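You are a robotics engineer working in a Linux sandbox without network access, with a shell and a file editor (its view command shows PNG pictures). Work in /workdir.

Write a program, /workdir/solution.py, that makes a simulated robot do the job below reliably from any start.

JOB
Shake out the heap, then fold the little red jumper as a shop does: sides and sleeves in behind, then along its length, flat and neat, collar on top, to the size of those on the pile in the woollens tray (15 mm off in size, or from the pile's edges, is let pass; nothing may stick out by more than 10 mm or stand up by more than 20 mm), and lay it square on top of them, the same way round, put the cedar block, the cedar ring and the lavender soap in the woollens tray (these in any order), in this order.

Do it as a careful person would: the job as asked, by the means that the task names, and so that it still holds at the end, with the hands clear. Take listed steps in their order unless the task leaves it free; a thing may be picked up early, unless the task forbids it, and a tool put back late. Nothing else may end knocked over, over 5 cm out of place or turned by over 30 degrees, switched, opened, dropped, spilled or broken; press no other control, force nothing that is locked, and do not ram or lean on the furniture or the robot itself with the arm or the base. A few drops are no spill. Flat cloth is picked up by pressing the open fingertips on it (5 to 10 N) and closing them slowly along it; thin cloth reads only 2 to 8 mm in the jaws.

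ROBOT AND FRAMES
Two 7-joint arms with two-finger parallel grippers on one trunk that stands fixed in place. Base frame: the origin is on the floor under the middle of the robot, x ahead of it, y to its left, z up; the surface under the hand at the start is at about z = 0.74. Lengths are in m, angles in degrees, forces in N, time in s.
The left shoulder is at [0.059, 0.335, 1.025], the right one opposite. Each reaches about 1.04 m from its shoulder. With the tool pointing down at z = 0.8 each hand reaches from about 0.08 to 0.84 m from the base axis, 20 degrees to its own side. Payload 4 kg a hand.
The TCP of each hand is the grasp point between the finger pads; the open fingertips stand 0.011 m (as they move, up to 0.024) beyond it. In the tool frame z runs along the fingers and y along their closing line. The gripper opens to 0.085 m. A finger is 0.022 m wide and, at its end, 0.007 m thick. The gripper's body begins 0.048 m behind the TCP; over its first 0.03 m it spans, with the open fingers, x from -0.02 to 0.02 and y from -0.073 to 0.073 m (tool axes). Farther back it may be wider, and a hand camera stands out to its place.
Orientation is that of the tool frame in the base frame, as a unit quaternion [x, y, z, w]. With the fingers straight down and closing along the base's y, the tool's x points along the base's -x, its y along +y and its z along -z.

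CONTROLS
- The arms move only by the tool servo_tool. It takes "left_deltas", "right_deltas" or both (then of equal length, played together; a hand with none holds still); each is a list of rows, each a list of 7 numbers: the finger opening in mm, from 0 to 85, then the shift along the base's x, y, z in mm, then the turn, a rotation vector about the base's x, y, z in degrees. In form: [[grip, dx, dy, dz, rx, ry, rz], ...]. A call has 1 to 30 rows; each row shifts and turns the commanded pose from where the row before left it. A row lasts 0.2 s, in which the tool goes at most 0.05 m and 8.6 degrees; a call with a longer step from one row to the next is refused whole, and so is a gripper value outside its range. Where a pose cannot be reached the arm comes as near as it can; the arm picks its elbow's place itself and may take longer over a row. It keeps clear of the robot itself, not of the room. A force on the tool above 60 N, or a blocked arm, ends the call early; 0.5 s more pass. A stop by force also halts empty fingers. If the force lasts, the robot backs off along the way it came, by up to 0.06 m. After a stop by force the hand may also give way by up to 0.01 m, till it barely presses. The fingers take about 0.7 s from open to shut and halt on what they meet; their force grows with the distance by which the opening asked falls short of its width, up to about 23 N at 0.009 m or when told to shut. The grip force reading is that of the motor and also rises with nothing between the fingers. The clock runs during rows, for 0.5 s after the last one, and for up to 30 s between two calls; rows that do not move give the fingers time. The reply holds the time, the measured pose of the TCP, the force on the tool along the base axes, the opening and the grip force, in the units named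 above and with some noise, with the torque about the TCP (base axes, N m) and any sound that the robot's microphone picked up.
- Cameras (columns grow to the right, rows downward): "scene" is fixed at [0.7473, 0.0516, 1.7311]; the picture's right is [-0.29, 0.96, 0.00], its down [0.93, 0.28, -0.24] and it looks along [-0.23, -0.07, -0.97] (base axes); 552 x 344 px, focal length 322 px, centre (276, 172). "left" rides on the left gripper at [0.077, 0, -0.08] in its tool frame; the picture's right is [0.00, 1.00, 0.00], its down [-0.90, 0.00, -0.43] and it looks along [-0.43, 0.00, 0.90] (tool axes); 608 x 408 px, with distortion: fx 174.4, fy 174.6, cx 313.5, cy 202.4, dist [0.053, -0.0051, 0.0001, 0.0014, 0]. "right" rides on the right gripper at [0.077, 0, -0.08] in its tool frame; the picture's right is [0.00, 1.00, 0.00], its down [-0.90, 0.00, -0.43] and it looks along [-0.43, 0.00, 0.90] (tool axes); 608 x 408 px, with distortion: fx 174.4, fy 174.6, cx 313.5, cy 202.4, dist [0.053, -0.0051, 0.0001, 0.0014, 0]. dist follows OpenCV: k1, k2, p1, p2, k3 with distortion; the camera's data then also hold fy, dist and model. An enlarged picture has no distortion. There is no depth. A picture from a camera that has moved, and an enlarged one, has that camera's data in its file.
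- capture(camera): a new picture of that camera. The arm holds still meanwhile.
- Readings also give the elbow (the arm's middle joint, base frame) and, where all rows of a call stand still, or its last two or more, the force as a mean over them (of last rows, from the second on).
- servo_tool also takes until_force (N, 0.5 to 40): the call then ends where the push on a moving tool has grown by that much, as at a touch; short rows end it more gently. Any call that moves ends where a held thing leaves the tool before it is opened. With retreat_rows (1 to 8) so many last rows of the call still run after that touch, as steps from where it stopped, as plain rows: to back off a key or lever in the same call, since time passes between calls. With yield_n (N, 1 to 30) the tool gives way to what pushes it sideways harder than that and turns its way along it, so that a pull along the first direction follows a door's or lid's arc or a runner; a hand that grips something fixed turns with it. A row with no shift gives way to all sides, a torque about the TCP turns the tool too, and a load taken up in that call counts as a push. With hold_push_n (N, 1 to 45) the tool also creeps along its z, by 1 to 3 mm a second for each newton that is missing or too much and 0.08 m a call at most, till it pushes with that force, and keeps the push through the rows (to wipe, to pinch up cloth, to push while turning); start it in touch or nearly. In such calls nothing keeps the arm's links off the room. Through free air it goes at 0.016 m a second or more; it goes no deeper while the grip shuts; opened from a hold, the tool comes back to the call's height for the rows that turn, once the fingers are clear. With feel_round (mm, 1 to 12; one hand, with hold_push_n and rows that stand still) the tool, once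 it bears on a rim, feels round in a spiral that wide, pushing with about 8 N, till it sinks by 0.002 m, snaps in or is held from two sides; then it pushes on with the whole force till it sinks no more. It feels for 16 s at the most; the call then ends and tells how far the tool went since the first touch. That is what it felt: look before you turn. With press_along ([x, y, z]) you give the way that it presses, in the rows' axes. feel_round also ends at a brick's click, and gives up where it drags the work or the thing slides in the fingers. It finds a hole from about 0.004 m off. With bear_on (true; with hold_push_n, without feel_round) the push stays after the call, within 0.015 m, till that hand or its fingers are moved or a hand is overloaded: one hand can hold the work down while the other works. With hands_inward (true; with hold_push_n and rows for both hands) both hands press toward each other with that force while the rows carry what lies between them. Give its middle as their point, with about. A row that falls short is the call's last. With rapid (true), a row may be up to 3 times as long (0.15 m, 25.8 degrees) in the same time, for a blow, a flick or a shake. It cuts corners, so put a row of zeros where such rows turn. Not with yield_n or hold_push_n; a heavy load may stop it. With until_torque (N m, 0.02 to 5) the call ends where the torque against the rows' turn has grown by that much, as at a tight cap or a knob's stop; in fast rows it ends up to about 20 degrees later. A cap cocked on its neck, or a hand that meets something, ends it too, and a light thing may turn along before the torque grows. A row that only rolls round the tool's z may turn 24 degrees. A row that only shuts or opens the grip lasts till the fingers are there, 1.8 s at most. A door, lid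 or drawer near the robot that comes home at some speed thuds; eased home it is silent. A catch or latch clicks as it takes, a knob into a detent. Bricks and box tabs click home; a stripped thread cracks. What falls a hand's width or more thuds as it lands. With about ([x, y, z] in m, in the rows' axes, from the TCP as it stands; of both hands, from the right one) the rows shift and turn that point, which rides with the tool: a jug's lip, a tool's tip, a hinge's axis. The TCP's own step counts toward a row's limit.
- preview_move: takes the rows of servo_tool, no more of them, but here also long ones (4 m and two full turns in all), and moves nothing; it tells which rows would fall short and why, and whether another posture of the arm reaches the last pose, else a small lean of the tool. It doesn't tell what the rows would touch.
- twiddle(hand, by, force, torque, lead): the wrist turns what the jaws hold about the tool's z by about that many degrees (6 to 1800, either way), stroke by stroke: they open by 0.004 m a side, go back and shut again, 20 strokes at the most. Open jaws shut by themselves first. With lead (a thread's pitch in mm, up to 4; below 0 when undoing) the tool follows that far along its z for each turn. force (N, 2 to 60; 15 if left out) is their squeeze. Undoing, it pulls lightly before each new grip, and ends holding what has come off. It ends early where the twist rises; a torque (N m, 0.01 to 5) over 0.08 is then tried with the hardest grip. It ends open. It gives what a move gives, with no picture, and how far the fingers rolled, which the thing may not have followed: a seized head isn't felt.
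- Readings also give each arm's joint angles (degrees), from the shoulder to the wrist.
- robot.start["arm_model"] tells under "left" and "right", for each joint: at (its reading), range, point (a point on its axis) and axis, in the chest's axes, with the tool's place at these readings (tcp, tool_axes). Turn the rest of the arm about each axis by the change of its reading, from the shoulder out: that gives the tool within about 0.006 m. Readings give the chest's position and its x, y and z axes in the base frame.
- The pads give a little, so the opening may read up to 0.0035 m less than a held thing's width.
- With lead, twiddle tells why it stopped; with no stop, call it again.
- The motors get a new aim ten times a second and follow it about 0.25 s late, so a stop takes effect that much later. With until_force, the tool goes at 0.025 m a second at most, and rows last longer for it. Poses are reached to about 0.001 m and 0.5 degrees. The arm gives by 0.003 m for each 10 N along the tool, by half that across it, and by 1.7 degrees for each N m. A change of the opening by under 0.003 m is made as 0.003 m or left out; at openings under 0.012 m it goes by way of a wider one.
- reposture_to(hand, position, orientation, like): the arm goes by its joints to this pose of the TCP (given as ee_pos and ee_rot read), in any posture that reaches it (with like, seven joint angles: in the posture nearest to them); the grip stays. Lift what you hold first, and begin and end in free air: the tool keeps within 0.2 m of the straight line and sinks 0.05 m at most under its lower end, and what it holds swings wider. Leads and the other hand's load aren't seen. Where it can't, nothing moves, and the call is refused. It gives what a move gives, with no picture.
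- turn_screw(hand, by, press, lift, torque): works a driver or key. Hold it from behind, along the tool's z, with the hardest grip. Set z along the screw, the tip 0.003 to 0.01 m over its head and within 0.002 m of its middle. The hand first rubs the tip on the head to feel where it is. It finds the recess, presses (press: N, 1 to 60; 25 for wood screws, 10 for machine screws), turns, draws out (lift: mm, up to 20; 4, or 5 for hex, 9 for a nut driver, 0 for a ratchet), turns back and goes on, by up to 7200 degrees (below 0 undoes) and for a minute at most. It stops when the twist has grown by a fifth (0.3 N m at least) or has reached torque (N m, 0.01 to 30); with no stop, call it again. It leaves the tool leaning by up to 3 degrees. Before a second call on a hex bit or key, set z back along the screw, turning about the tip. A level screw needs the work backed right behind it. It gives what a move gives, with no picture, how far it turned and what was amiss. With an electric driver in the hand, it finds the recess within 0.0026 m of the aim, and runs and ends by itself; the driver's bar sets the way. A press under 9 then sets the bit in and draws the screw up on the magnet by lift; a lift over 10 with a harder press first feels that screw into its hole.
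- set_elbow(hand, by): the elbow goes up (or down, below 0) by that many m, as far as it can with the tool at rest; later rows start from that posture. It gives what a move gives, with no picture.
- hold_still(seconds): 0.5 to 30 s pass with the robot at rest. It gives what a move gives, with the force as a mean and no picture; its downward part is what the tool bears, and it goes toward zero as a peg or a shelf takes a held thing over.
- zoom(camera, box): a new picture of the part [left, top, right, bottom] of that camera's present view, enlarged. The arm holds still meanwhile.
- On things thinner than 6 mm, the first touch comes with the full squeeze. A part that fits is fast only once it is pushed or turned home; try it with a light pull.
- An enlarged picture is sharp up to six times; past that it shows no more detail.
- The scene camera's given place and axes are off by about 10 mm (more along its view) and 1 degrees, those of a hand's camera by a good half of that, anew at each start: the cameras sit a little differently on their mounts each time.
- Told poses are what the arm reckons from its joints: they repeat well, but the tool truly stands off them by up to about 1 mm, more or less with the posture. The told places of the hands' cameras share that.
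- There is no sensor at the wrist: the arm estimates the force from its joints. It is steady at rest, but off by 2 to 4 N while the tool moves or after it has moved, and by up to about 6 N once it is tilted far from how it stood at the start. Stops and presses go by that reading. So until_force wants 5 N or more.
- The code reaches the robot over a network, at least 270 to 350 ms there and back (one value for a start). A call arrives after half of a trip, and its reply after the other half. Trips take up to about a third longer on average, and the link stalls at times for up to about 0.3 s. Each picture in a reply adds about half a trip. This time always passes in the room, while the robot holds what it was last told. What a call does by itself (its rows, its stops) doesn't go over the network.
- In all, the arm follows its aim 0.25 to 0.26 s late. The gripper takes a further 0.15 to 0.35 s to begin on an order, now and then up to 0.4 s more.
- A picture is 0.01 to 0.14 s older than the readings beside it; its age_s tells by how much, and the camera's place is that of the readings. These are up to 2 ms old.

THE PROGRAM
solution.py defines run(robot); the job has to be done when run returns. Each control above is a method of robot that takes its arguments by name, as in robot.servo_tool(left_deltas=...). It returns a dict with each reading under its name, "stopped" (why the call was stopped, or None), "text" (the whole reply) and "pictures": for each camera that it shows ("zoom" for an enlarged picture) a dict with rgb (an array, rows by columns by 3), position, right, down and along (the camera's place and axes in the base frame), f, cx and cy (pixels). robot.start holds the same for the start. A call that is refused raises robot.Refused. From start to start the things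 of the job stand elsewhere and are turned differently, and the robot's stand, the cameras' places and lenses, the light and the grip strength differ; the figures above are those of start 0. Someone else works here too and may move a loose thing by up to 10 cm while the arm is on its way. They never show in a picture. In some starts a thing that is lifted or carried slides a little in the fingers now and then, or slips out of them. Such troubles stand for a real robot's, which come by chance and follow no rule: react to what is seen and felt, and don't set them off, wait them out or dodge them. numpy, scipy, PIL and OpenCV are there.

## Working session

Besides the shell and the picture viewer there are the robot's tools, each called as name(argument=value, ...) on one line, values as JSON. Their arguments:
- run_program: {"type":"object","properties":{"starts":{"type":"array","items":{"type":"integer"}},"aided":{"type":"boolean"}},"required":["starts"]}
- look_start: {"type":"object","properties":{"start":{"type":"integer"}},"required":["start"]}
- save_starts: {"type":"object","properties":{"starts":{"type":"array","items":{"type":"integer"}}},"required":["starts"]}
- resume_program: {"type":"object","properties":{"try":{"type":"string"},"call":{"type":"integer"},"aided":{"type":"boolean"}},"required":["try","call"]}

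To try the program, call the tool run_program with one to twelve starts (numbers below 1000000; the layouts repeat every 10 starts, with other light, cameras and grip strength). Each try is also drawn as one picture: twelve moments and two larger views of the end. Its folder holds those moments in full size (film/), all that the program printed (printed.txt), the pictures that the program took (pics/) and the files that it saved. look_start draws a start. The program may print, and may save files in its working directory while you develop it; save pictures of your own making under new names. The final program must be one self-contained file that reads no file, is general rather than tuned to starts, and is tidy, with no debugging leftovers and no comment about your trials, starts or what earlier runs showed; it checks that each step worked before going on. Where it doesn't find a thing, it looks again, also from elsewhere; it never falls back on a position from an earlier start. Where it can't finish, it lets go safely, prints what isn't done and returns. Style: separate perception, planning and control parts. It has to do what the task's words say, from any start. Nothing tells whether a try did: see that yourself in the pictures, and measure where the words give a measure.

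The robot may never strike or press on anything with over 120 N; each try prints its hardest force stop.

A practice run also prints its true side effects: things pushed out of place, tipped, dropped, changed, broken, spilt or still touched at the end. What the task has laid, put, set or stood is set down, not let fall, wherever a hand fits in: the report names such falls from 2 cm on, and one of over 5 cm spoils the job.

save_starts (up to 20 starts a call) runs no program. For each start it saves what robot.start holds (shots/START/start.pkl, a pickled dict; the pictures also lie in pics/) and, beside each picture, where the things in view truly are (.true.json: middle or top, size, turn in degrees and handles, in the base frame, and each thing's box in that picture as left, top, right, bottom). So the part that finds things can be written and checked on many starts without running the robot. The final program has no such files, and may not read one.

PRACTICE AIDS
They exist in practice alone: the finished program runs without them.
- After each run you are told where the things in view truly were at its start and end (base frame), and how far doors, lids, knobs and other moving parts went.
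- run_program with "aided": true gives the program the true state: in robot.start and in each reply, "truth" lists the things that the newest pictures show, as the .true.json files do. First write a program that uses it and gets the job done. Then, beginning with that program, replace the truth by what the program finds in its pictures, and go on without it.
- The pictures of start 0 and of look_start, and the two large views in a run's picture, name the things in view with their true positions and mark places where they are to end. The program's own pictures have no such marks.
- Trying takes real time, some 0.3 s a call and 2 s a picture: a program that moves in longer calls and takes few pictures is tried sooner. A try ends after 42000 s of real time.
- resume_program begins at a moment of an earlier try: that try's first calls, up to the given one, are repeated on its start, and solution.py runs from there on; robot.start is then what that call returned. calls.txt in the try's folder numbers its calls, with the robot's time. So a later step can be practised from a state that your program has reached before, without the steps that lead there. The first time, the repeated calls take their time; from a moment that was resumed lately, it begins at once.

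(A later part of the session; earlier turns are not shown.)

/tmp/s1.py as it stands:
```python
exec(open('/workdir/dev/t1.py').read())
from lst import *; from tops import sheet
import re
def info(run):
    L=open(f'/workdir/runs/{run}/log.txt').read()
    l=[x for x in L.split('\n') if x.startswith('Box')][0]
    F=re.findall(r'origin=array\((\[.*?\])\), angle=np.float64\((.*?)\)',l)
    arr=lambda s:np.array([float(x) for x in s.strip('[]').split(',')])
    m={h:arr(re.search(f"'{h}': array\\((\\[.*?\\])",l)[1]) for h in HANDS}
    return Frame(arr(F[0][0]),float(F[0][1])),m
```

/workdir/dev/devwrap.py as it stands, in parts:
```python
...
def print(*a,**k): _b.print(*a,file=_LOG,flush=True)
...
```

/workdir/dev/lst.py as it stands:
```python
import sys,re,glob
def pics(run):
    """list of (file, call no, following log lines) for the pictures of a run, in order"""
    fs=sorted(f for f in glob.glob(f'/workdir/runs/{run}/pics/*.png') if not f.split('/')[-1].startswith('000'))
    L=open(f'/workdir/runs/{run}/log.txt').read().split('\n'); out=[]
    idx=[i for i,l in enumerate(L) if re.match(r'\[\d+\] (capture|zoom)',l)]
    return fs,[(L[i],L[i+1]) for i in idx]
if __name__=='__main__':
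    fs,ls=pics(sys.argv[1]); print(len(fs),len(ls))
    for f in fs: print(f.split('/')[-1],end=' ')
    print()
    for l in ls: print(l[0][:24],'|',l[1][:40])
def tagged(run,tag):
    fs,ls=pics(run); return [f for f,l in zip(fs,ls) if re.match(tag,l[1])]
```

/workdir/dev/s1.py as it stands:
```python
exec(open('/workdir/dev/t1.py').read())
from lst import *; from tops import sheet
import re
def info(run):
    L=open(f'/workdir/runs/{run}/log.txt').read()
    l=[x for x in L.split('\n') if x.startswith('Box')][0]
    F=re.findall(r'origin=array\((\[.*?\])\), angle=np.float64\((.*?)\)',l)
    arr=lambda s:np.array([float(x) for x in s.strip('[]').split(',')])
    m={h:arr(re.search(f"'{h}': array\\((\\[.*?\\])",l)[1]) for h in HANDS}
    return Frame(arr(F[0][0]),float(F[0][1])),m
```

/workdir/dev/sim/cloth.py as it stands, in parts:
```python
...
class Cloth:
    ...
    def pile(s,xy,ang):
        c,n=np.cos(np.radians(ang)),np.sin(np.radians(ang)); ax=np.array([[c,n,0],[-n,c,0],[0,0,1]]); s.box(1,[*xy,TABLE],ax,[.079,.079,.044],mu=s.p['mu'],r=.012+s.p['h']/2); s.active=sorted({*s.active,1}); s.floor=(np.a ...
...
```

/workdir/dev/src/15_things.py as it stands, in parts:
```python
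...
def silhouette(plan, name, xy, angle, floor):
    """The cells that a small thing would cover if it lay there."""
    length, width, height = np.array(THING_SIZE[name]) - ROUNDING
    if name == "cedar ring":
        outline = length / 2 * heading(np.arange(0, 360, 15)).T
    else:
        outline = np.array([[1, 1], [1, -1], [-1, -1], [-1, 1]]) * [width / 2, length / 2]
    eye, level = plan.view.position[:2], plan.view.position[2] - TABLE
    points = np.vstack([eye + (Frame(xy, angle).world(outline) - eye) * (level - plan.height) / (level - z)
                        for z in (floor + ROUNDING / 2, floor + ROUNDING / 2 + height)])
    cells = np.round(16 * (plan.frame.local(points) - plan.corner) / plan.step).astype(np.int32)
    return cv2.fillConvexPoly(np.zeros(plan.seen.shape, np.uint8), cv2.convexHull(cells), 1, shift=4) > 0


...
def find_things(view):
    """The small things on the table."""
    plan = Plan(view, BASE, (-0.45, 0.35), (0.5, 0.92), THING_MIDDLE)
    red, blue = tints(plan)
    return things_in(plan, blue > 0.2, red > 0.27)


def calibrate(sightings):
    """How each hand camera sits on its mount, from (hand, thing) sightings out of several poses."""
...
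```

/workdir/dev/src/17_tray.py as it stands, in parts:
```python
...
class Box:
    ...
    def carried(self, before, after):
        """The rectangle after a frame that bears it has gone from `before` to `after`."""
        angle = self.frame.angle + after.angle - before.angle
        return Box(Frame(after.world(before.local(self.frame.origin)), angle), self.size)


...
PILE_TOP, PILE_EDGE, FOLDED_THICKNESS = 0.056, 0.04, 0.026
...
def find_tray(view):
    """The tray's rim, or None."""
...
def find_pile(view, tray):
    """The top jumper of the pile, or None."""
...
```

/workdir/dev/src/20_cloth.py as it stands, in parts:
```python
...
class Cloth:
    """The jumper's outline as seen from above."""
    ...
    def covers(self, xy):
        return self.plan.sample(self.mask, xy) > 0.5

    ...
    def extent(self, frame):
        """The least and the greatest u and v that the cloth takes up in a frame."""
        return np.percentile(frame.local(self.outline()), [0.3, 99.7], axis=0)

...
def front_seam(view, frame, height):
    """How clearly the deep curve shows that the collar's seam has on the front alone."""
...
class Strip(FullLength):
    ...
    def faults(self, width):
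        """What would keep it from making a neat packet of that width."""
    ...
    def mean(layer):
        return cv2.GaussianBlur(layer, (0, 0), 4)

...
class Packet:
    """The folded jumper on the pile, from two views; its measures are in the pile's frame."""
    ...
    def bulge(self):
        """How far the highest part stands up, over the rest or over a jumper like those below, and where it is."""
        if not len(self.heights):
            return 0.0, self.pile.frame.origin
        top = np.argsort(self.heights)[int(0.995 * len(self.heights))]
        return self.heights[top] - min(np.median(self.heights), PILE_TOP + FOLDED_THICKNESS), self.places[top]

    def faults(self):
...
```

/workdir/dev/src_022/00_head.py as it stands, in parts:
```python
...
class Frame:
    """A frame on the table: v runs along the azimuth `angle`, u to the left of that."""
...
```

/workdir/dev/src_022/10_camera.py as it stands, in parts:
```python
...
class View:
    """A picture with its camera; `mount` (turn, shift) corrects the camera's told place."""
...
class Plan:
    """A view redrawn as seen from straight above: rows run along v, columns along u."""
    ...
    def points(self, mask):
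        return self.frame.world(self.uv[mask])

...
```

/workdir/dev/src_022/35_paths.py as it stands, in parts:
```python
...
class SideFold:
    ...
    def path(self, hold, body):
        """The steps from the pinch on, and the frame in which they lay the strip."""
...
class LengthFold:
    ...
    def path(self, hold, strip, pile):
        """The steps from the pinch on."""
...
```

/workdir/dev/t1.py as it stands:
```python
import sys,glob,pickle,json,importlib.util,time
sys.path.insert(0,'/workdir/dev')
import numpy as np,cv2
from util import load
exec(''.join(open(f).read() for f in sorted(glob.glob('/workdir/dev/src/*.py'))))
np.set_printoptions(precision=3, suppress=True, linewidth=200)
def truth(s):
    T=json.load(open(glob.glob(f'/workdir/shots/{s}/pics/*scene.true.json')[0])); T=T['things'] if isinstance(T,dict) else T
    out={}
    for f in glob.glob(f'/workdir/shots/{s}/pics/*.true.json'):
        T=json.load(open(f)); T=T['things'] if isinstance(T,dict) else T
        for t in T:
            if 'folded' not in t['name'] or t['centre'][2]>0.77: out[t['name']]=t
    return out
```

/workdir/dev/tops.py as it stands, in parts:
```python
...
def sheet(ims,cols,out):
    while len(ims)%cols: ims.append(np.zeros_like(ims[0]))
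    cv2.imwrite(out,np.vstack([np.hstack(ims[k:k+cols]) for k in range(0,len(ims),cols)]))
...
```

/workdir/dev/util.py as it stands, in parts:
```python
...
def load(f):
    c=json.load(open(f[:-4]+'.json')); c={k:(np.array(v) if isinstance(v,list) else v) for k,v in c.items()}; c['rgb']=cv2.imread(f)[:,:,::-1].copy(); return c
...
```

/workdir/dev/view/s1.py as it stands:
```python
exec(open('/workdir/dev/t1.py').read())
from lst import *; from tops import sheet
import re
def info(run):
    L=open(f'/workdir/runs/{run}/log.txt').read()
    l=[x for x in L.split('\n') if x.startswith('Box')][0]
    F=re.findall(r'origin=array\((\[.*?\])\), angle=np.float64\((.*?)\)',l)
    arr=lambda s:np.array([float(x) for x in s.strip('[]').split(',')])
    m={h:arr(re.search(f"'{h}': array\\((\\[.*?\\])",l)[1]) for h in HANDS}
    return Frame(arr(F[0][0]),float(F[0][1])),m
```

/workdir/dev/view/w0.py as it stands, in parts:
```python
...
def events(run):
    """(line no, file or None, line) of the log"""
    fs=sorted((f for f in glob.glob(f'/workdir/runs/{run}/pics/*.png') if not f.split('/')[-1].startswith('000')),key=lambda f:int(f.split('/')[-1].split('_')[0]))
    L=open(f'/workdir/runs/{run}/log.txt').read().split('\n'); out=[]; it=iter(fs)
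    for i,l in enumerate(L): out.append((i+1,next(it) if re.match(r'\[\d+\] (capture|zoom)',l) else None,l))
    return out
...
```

View /workdir/runs/024_start222/film.png

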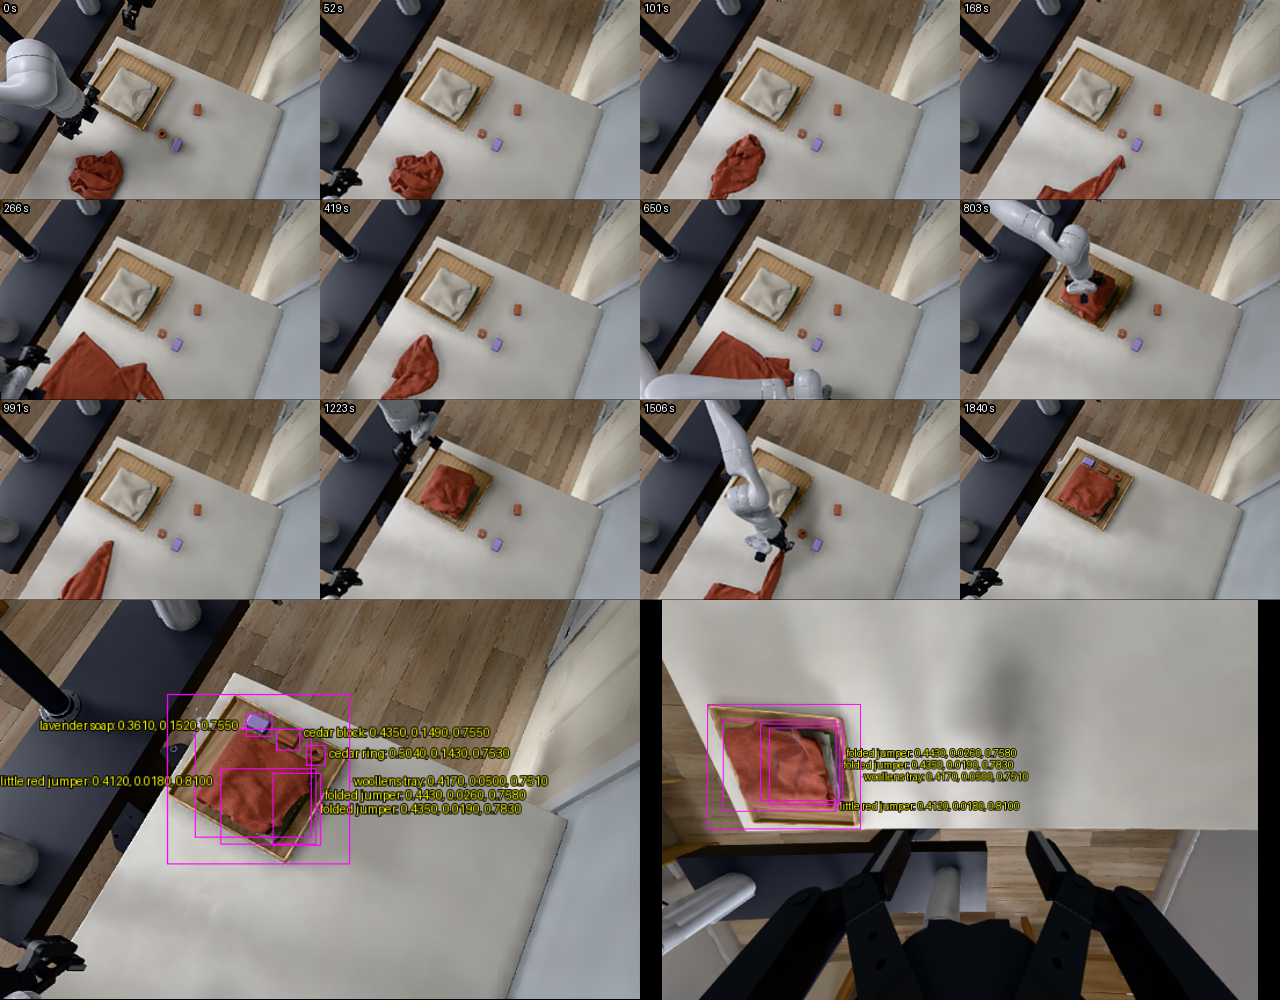

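```bash
cat > /tmp/f0.py <<'E'
import sys; sys.path.insert(0,'/workdir/dev'); sys.path.insert(0,'/tmp')
from s1 import *
def files(run): return sorted((f for f in glob.glob(f'/workdir/runs/{run}/pics/*.png') if 'scene' not in f),key=lambda f:int(f.split('/')[-1].split('_')[0]))
def hand_of(f): return 'right' if 'right' in f else 'left'
def mounts(run):
    c=f'/tmp/m_{run}.pkl'
    try: return pickle.load(open(c,'rb'))
    except Exception: pass
    m=calibrate([(hand_of(f),t) for f in files(run)[:10] for t in find_things(View(load(f)))]); pickle.dump(m,open(c,'wb')); return m
def views(run):
    m=mounts(run); out=[]; h='left'
    for f in files(run):
        if 'zoom' not in f: h=hand_of(f)
        out.append((f.split('/')[-1][:-4],h,'zoom' in f,f))
    return out,m
def packets(run):
    """all packet looks: (name, Packet)"""
    V,m=views(run); mk=lambda i:View(load(V[i][3]),m[V[i][1]]); tray=pile=None; out=[]
    for i,(n,h,z,f) in enumerate(V):
        if i<10 or h!='left' or z: continue
        p=load(f)['position']
        packet=i+4<len(V) and [x[1:3] for x in V[i+1:i+5]]==[('left',False),('left',True)]*2
        if abs(p[2]-1.2)<.01:
            t=find_tray(mk(i))
            if not t: continue
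            red=Cloth(mk(i),.07); covered=red.area>.005 and red.covers(t.frame.origin[None])[0]
            if not covered: pl=find_pile(mk(i),t); tray,pile=(t,pl) if pl else (tray,pile)
            else: tray,pile=t,pile.carried(tray.frame,t.frame)
            if packet and covered: out.append((V[i+2][0],[mk(i+2),mk(i+4)],pile))
    return out
def show(p,g=1.3): return np.clip(p.rgb[::-1,::-1,::-1]*g,0,255).astype(np.uint8).copy()
def put(im,t,y=14): cv2.putText(im,t,(3,y),0,.45,(255,255,0),1); return im
mm=lambda x:np.round(1000*np.array(x)).astype(int).tolist()
def packet_info(p):
    h=p.heights-PILE_TOP if len(p.heights) else np.zeros(1); b=p.bulge()
    return dict(edges=mm(p.edges.T.ravel()),ext=mm(p.extent.T.ravel()),size=mm(np.ptp(p.edges,axis=0)),skew=round(float(p.skew),1),h=mm(np.percentile(h,[50,99.5])),seam=round(front_seam(p.cloth.view,p.collar,p.cloth.plan.height),4),faults=p.faults())
def packet_im(vs,pile,label,n=400):
    im=show(Plan(vs[0],pile.frame,(-.12,.12),(-.12,.12),Packet.HEIGHT,.24/n))[:n,:n].copy()
    a=(n/2-pile.size/2/.24*n).round().astype(int); cv2.rectangle(im,tuple(a.tolist()),tuple((n-a).tolist()),(0,255,0),1)
    return put(im,label)
E
cat > /tmp/f1.py <<'E'
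from f0 import *
ims=[]
for k in sys.argv[2:]:
    P=packets(f'{sys.argv[1]}_start{k}'); n,vs,pile=P[-2]
    print(k,n,mm(pile.size),pile.frame.origin,round(pile.frame.angle,1),packet_info(Packet(vs,pile)),flush=True)
    ims.append(packet_im(*P[-1][1:],k))
sheet(ims,4,'/tmp/a.png')
E
cd /tmp; OMP_NUM_THREADS=1 python3 f1.py 024 $(seq 212 223)
```

```text
212 389_zoom [178, 183] [0.434 0.02 ] -3.4 {'edges': [-94, 84, -91, 94], 'ext': [-95, 89, -91, 90], 'size': [177, 185], 'skew': -0.6, 'h': [22, 38], 'seam': 0.0281, 'faults': []}
213 213_zoom [179, 184] [0.45  0.004] 1.5 {'edges': [-90, 88, -89, 95], 'ext': [-91, 91, -89, 92], 'size': [179, 184], 'skew': -0.4, 'h': [24, 39], 'seam': 0.0333, 'faults': []}
214 703_zoom [178, 183] [0.43  0.061] -1.0 {'edges': [-94, 89, -88, 93], 'ext': [-95, 92, -88, 90], 'size': [183, 181], 'skew': -0.2, 'h': [27, 35], 'seam': 0.0343, 'faults': []}
215 288_zoom [179, 184] [ 0.463 -0.018] -2.7 {'edges': [-90, 90, -94, 88], 'ext': [-91, 93, -94, 86], 'size': [180, 182], 'skew': -0.5, 'h': [20, 35], 'seam': 0.0364, 'faults': []}
216 239_zoom [179, 184] [0.45  0.038] 4.8 {'edges': [-89, 89, -93, 93], 'ext': [-90, 92, -93, 89], 'size': [178, 186], 'skew': -0.2, 'h': [22, 39], 'seam': 0.0551, 'faults': []}
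217 226_zoom [178, 184] [0.46  0.056] -3.0 {'edges': [-86, 90, -88, 98], 'ext': [-88, 92, -89, 97], 'size': [176, 186], 'skew': -1.7, 'h': [31, 42], 'seam': 0.0243, 'faults': []}
218 293_zoom [180, 185] [0.438 0.008] 1.2 {'edges': [-88, 97, -92, 95], 'ext': [-88, 102, -92, 93], 'size': [185, 187], 'skew': -1.6, 'h': [24, 42], 'seam': 0.0412, 'faults': []}
219 242_zoom [179, 184] [0.445 0.054] 6.4 {'edges': [-89, 90, -91, 94], 'ext': [-92, 95, -92, 95], 'size': [178, 185], 'skew': 2.7, 'h': [24, 41], 'seam': 0.0362, 'faults': []}
220 254_zoom [178, 184] [0.434 0.046] 1.8 {'edges': [-91, 88, -89, 92], 'ext': [-92, 90, -88, 89], 'size': [180, 181], 'skew': -0.2, 'h': [25, 35], 'seam': 0.0304, 'faults': []}
221 296_zoom [180, 184] [ 0.436 -0.003] -3.7 {'edges': [-86, 90, -92, 94], 'ext': [-93, 90, -93, 93], 'size': [175, 186], 'skew': 2.8, 'h': [26, 44], 'seam': 0.0354, 'faults': []}
222 873_zoom [179, 184] [0.434 0.026] -2.6 {'edges': [-96, 80, -91, 96], 'ext': [-98, 82, -92, 95], 'size': [176, 187], 'skew': 0.3, 'h': [26, 36], 'seam': 0.0067, 'faults': ["the collar isn't on top"]}
223 227_zoom [179, 184] [0.447 0.006] 1.8 {'edges': [-89, 85, -91, 93], 'ext': [-90, 85, -91, 91], 'size': [174, 184], 'skew': -0.1, 'h': [27, 40], 'seam': 0.0317, 'faults': []}
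```

View /tmp/a.png

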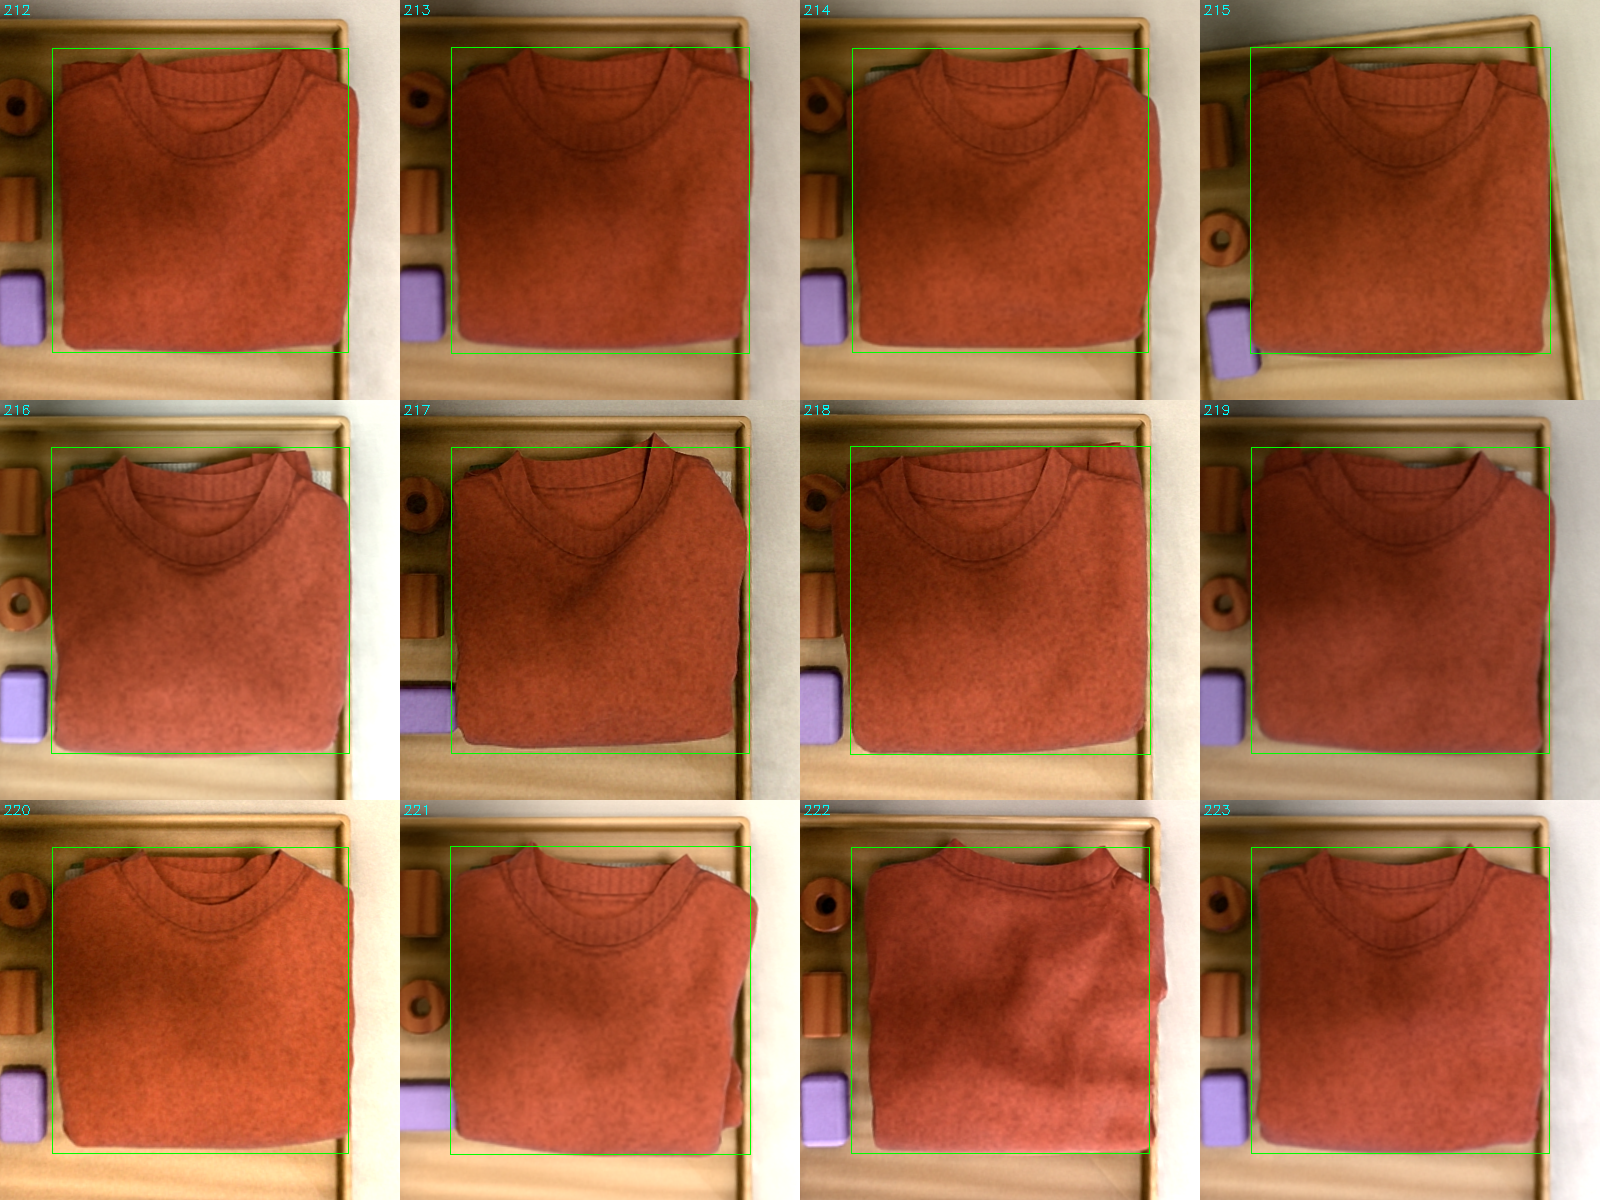

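View /workdir/runs/024_start215/film.png

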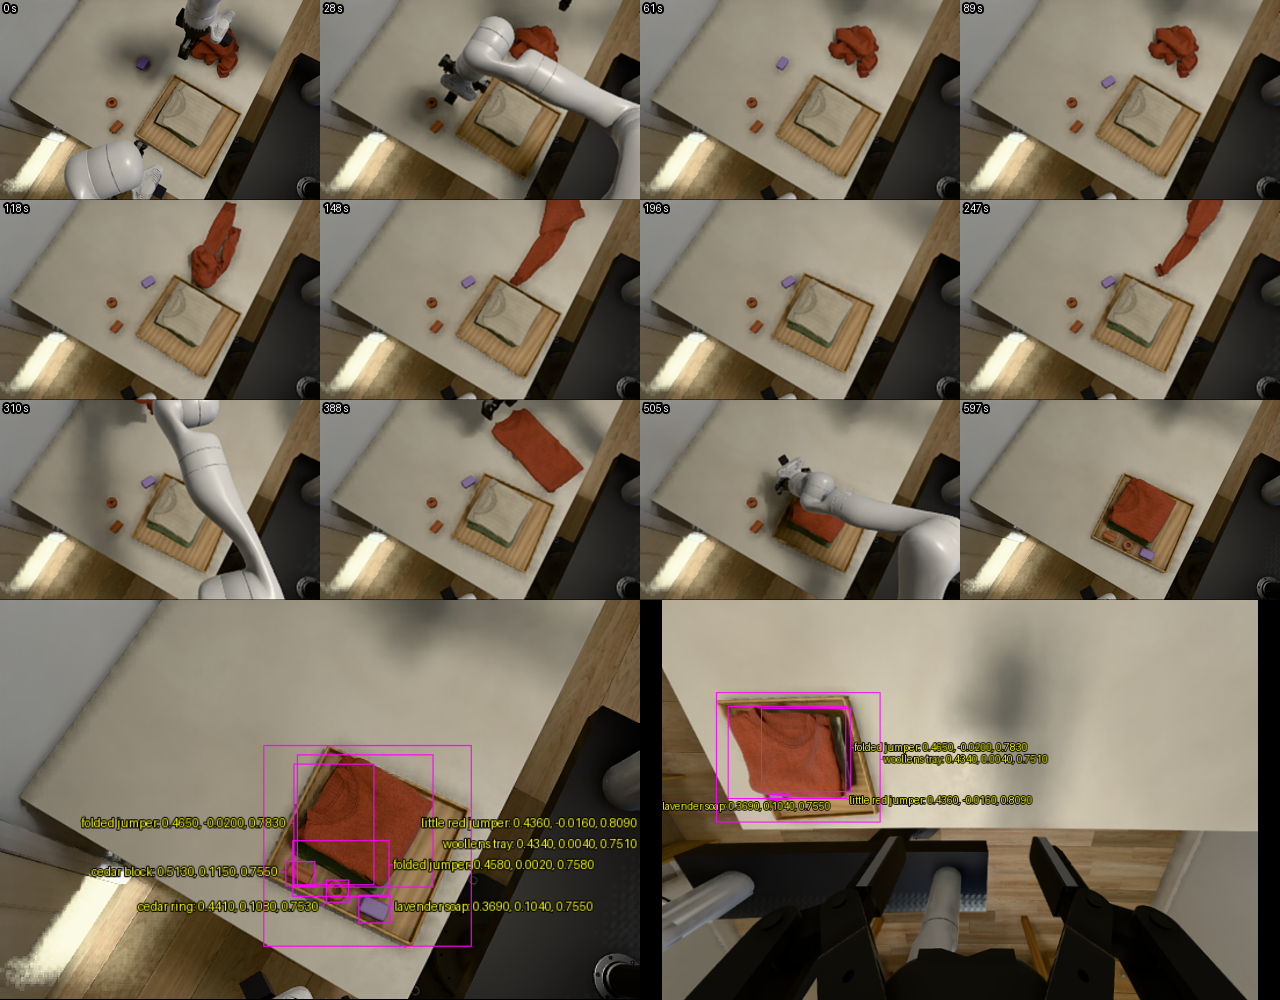

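```bash
cat > /tmp/f2.py <<'E'
from f0 import *
# f2.py RUN first last : raw pictures
V,m=views(sys.argv[1]); a,b=int(sys.argv[2]),int(sys.argv[3]); ims=[]
for n,h,z,f in V:
    if a<=int(n.split('_')[0])<=b and (len(sys.argv)<5 or sys.argv[4] in n):
        im=cv2.imread(f); s=min(400/im.shape[1],268/im.shape[0]); im=cv2.resize(im,None,fx=s,fy=s,interpolation=cv2.INTER_AREA)
        c=np.zeros((268,400,3),np.uint8); c[:im.shape[0],:im.shape[1]]=im[:268,:400]; ims.append(put(c,n))
sheet(ims,4,'/tmp/a.png')
E
cd /tmp; ls /workdir/runs/024_start215/pics | grep png | tr '\n' ' '; sed -n 20,125p /workdir/runs/024_start215/calls.txt | awk '{printf "%s:%s:%s ",$1,$2,substr($4,1,3)}'; OMP_NUM_THREADS=1 python3 f2.py 024_start215 28 135
```

```text
000_left.png 000_right.png 000_scene.png 006_left.png 009_left.png 011_left.png 014_left.png 018_right.png 020_right.png 023_right.png 025_right.png 031_left.png 036_right.png 038_right.png 051_right.png 054_right.png 070_right.png 071_zoom.png 072_right.png 073_zoom.png 075_right.png 087_right.png 088_zoom.png 090_right.png 091_zoom.png 093_left.png 094_right.png 110_right.png 125_right.png 126_zoom.png 127_right.png 128_zoom.png 131_right.png 142_right.png 143_zoom.png 144_right.png 145_zoom.png 147_left.png 148_right.png 163_right.png 164_zoom.png 167_right.png 168_zoom.png 171_left.png 172_right.png 188_right.png 189_zoom.png 190_right.png 191_zoom.png 192_right.png 193_zoom.png 195_right.png 203_right.png 204_zoom.png 205_right.png 206_zoom.png 208_left.png 209_right.png 221_right.png 222_zoom.png 225_left.png 229_right.png 230_zoom.png 234_left.png 235_right.png 263_left.png 265_left.png 266_zoom.png 268_left.png 269_zoom.png 276_left.png 278_left.png 280_zoom.png 282_left.png 283_zoom.png 285_left.png 287_left.png 288_zoom.png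 290_left.png 291_zoom.png 293_left.png 295_left.png 297_left.png 299_left.png 312_left.png 314_left.png 316_left.png 318_left.png 331_left.png 333_left.png 335_left.png 337_left.png 350_left.png 352_left.png 354_left.png 356_left.png 357_zoom.png 359_left.png 360_zoom.png 20:47.4:ser 21:53.7:rep 22:55.7:ser 23:56.0:cap 24:58.6:ser 25:60.8:rep 26:63.5:ser 27:63.8:cap 28:65.5:ser 29:65.8:cap 30:68.8:ser 31:70.8:ser 32:72.4:ser 33:73.9:ser 34:75.5:ser 35:77.5:ser 36:79.7:ser 37:81.8:ser 38:83.8:ser 39:84.1:cap 40:88.5:rep 41:88.8:cap 42:92.3:ser 43:93.7:ser 44:95.4:ser 45:97.0:ser 46:99.0:ser 47:101.6:ser 48:104.0:ser 49:106.2:ser 50:108.8:ser 51:110.8:ser 52:117.5:rep 53:117.8:cap 54:118.3:zoo 55:119.0:cap 56:119.6:zoo 57:122.1:ser 58:122.4:cap 59:124.6:ser 60:127.9:ser 61:130.3:ser 62:132.8:ser 63:135.4:ser 64:138.4:ser 65:140.8:ser 66:147.6:rep 67:147.8:cap 68:148.5:zoo 69:149.1:cap 70:149.7:zoo 71:153.8:ser 72:154.1:cap 73:154.7:cap 74:156.8:ser 75:159.6:ser 76:161.2:ser 77:163.8:ser 78:165.6:ser 79:167.4:ser 80:168.9:ser 81:172.1:ser 82:173.7:ser 83:176.1:ser 84:178.6:rep 85:183.7:rep 86:183.9:cap 87:186.2:ser 88:187.5:ser 89:189.8:ser 90:192.0:ser 91:194.0:ser 92:196.5:ser 93:199.0:ser 94:201.8:ser 95:205.5:ser 96:207.4:ser 97:214.9:rep 98:215.2:cap 99:215.8:zoo 100:216.3:cap 101:216.9:zoo 102:219.4:ser 103:219.7:cap 104:222.4:ser 105:224.4:ser 106:226.9:ser 107:229.4:ser 108:232.7:ser 109:236.6:ser 110:238.9:ser 111:246.5:rep 112:246.8:cap 113:247.4:zoo 114:247.9:cap 115:248.5:zoo 116:252.5:ser 117:252.8:cap 118:253.3:cap 119:255.4:ser 120:259.3:ser 121:261.4:ser 122:264.4:ser 123:266.8:ser 124:269.1:ser 125:271.8:ser 
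```

View /tmp/a.png

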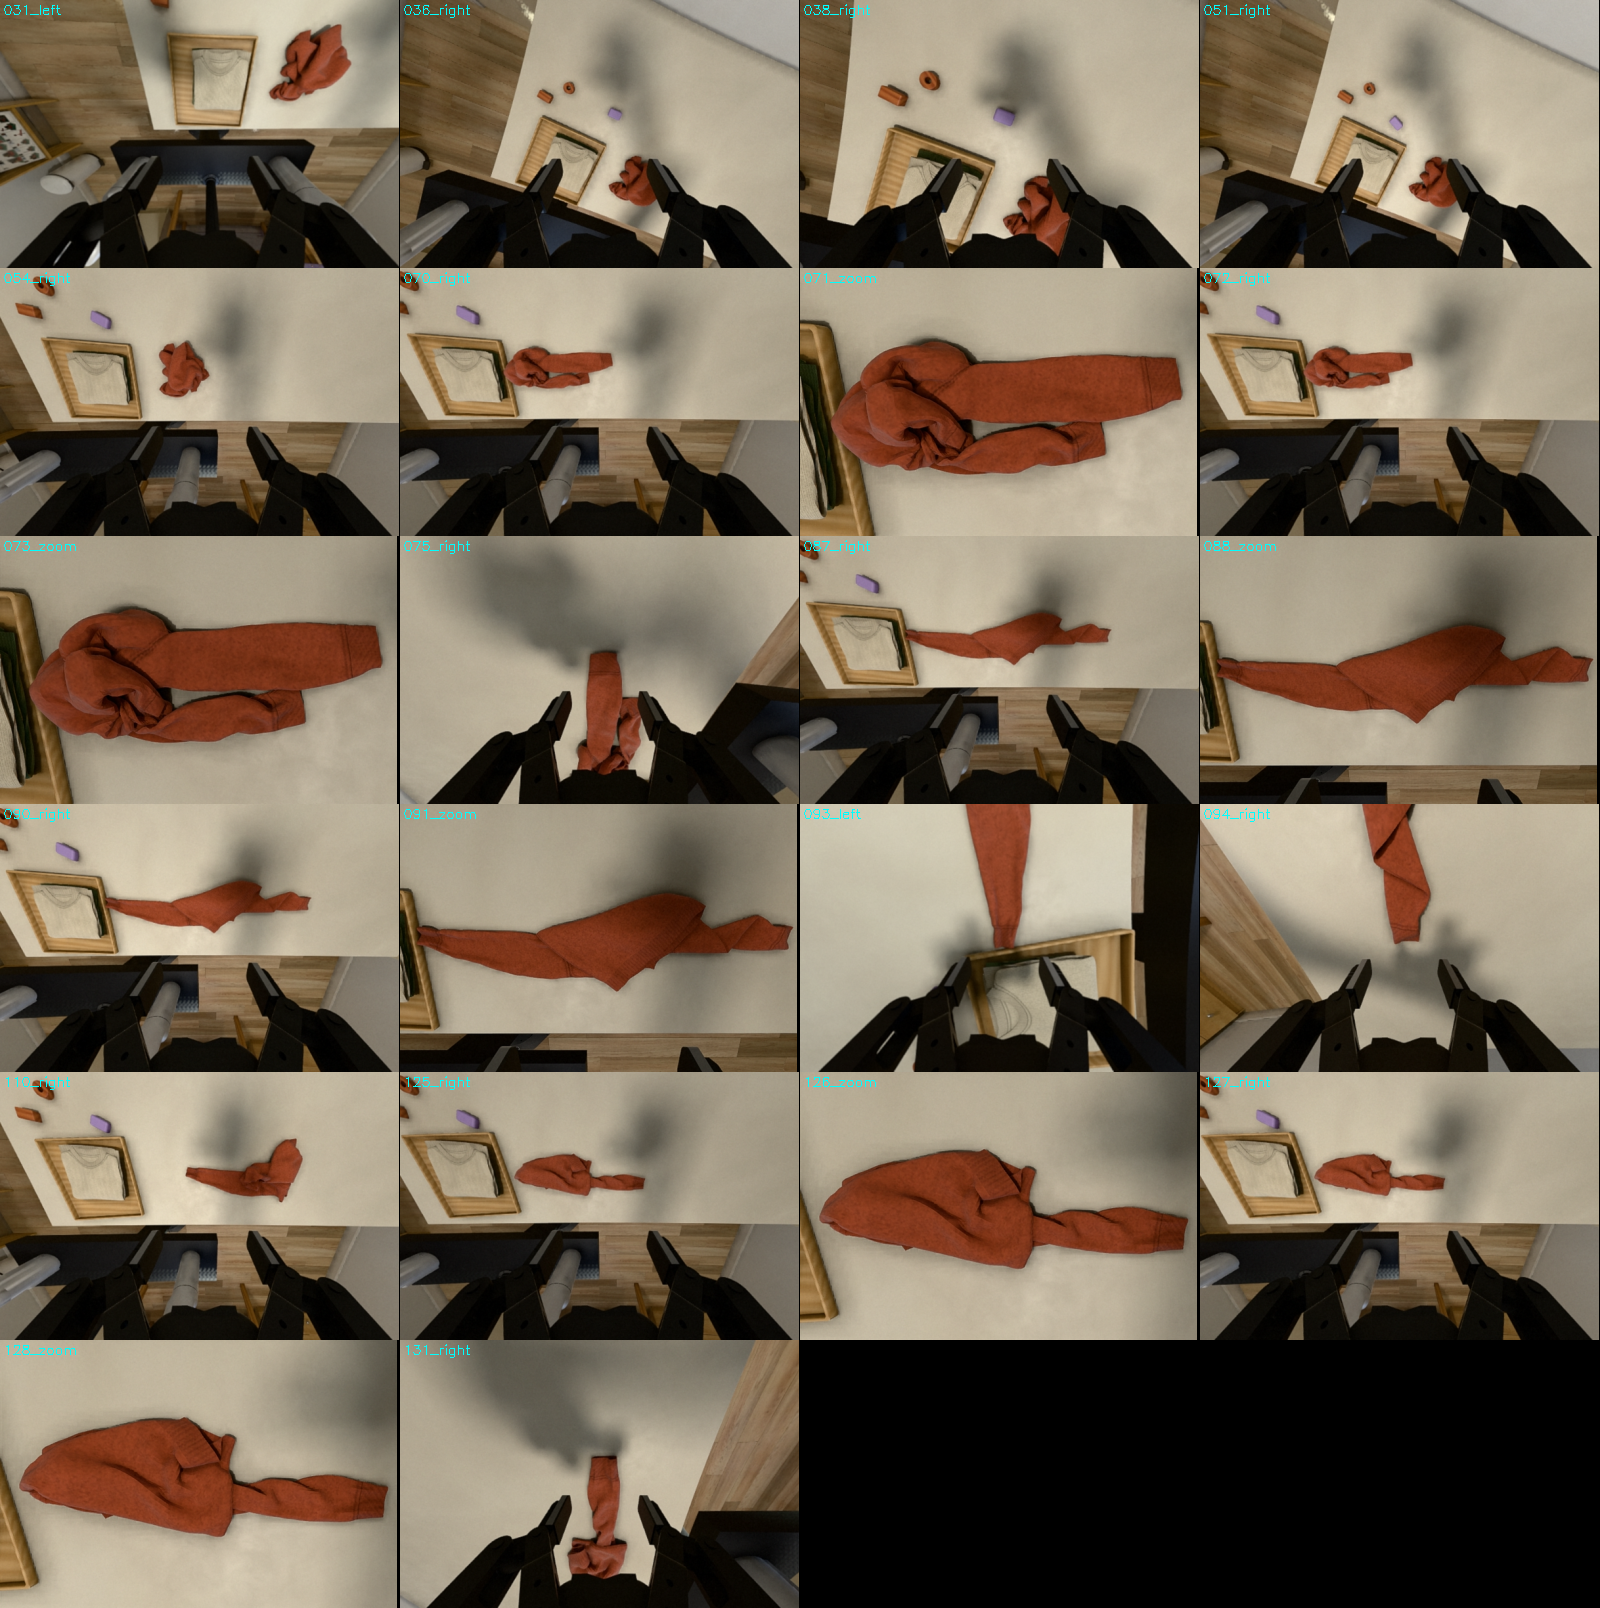

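```bash
cat > /tmp/f3.py <<'E'
from f0 import *
# f3.py RUN first last : right-hand zooms from above (consecutive duplicates dropped)
V,m=views(sys.argv[1]); a,b=int(sys.argv[2]),int(sys.argv[3]); ims=[]; last=-9
for n,h,z,f in V:
    k=int(n.split('_')[0])
    if z and a<=k<=b:
        dup=k-last<=4; last=k
        if dup: continue
        v=View(load(f),m[h])
        if h=='right':
            c=Cloth(v,.004); mid=(c.points.min(0)+c.points.max(0))/2; r=max(.27,np.ptp(c.points,axis=0).max()/2+.01)
            p=Plan(v,Frame(mid,0),(-r,r),(-r,r),.004,2*r/266)
        else:
            c=Cloth(v,.075); p=Plan(v,Frame(c.points.mean(0),0),(-.13,.13),(-.13,.13),.075,.26/266)
        ims.append(put(show(p)[:266,:266].copy(),n[:-5]))
sheet(ims,6,'/tmp/a.png')
E
cd /tmp; OMP_NUM_THREADS=1 python3 f3.py 024_start222 28 880
```

```text
(no output)
```

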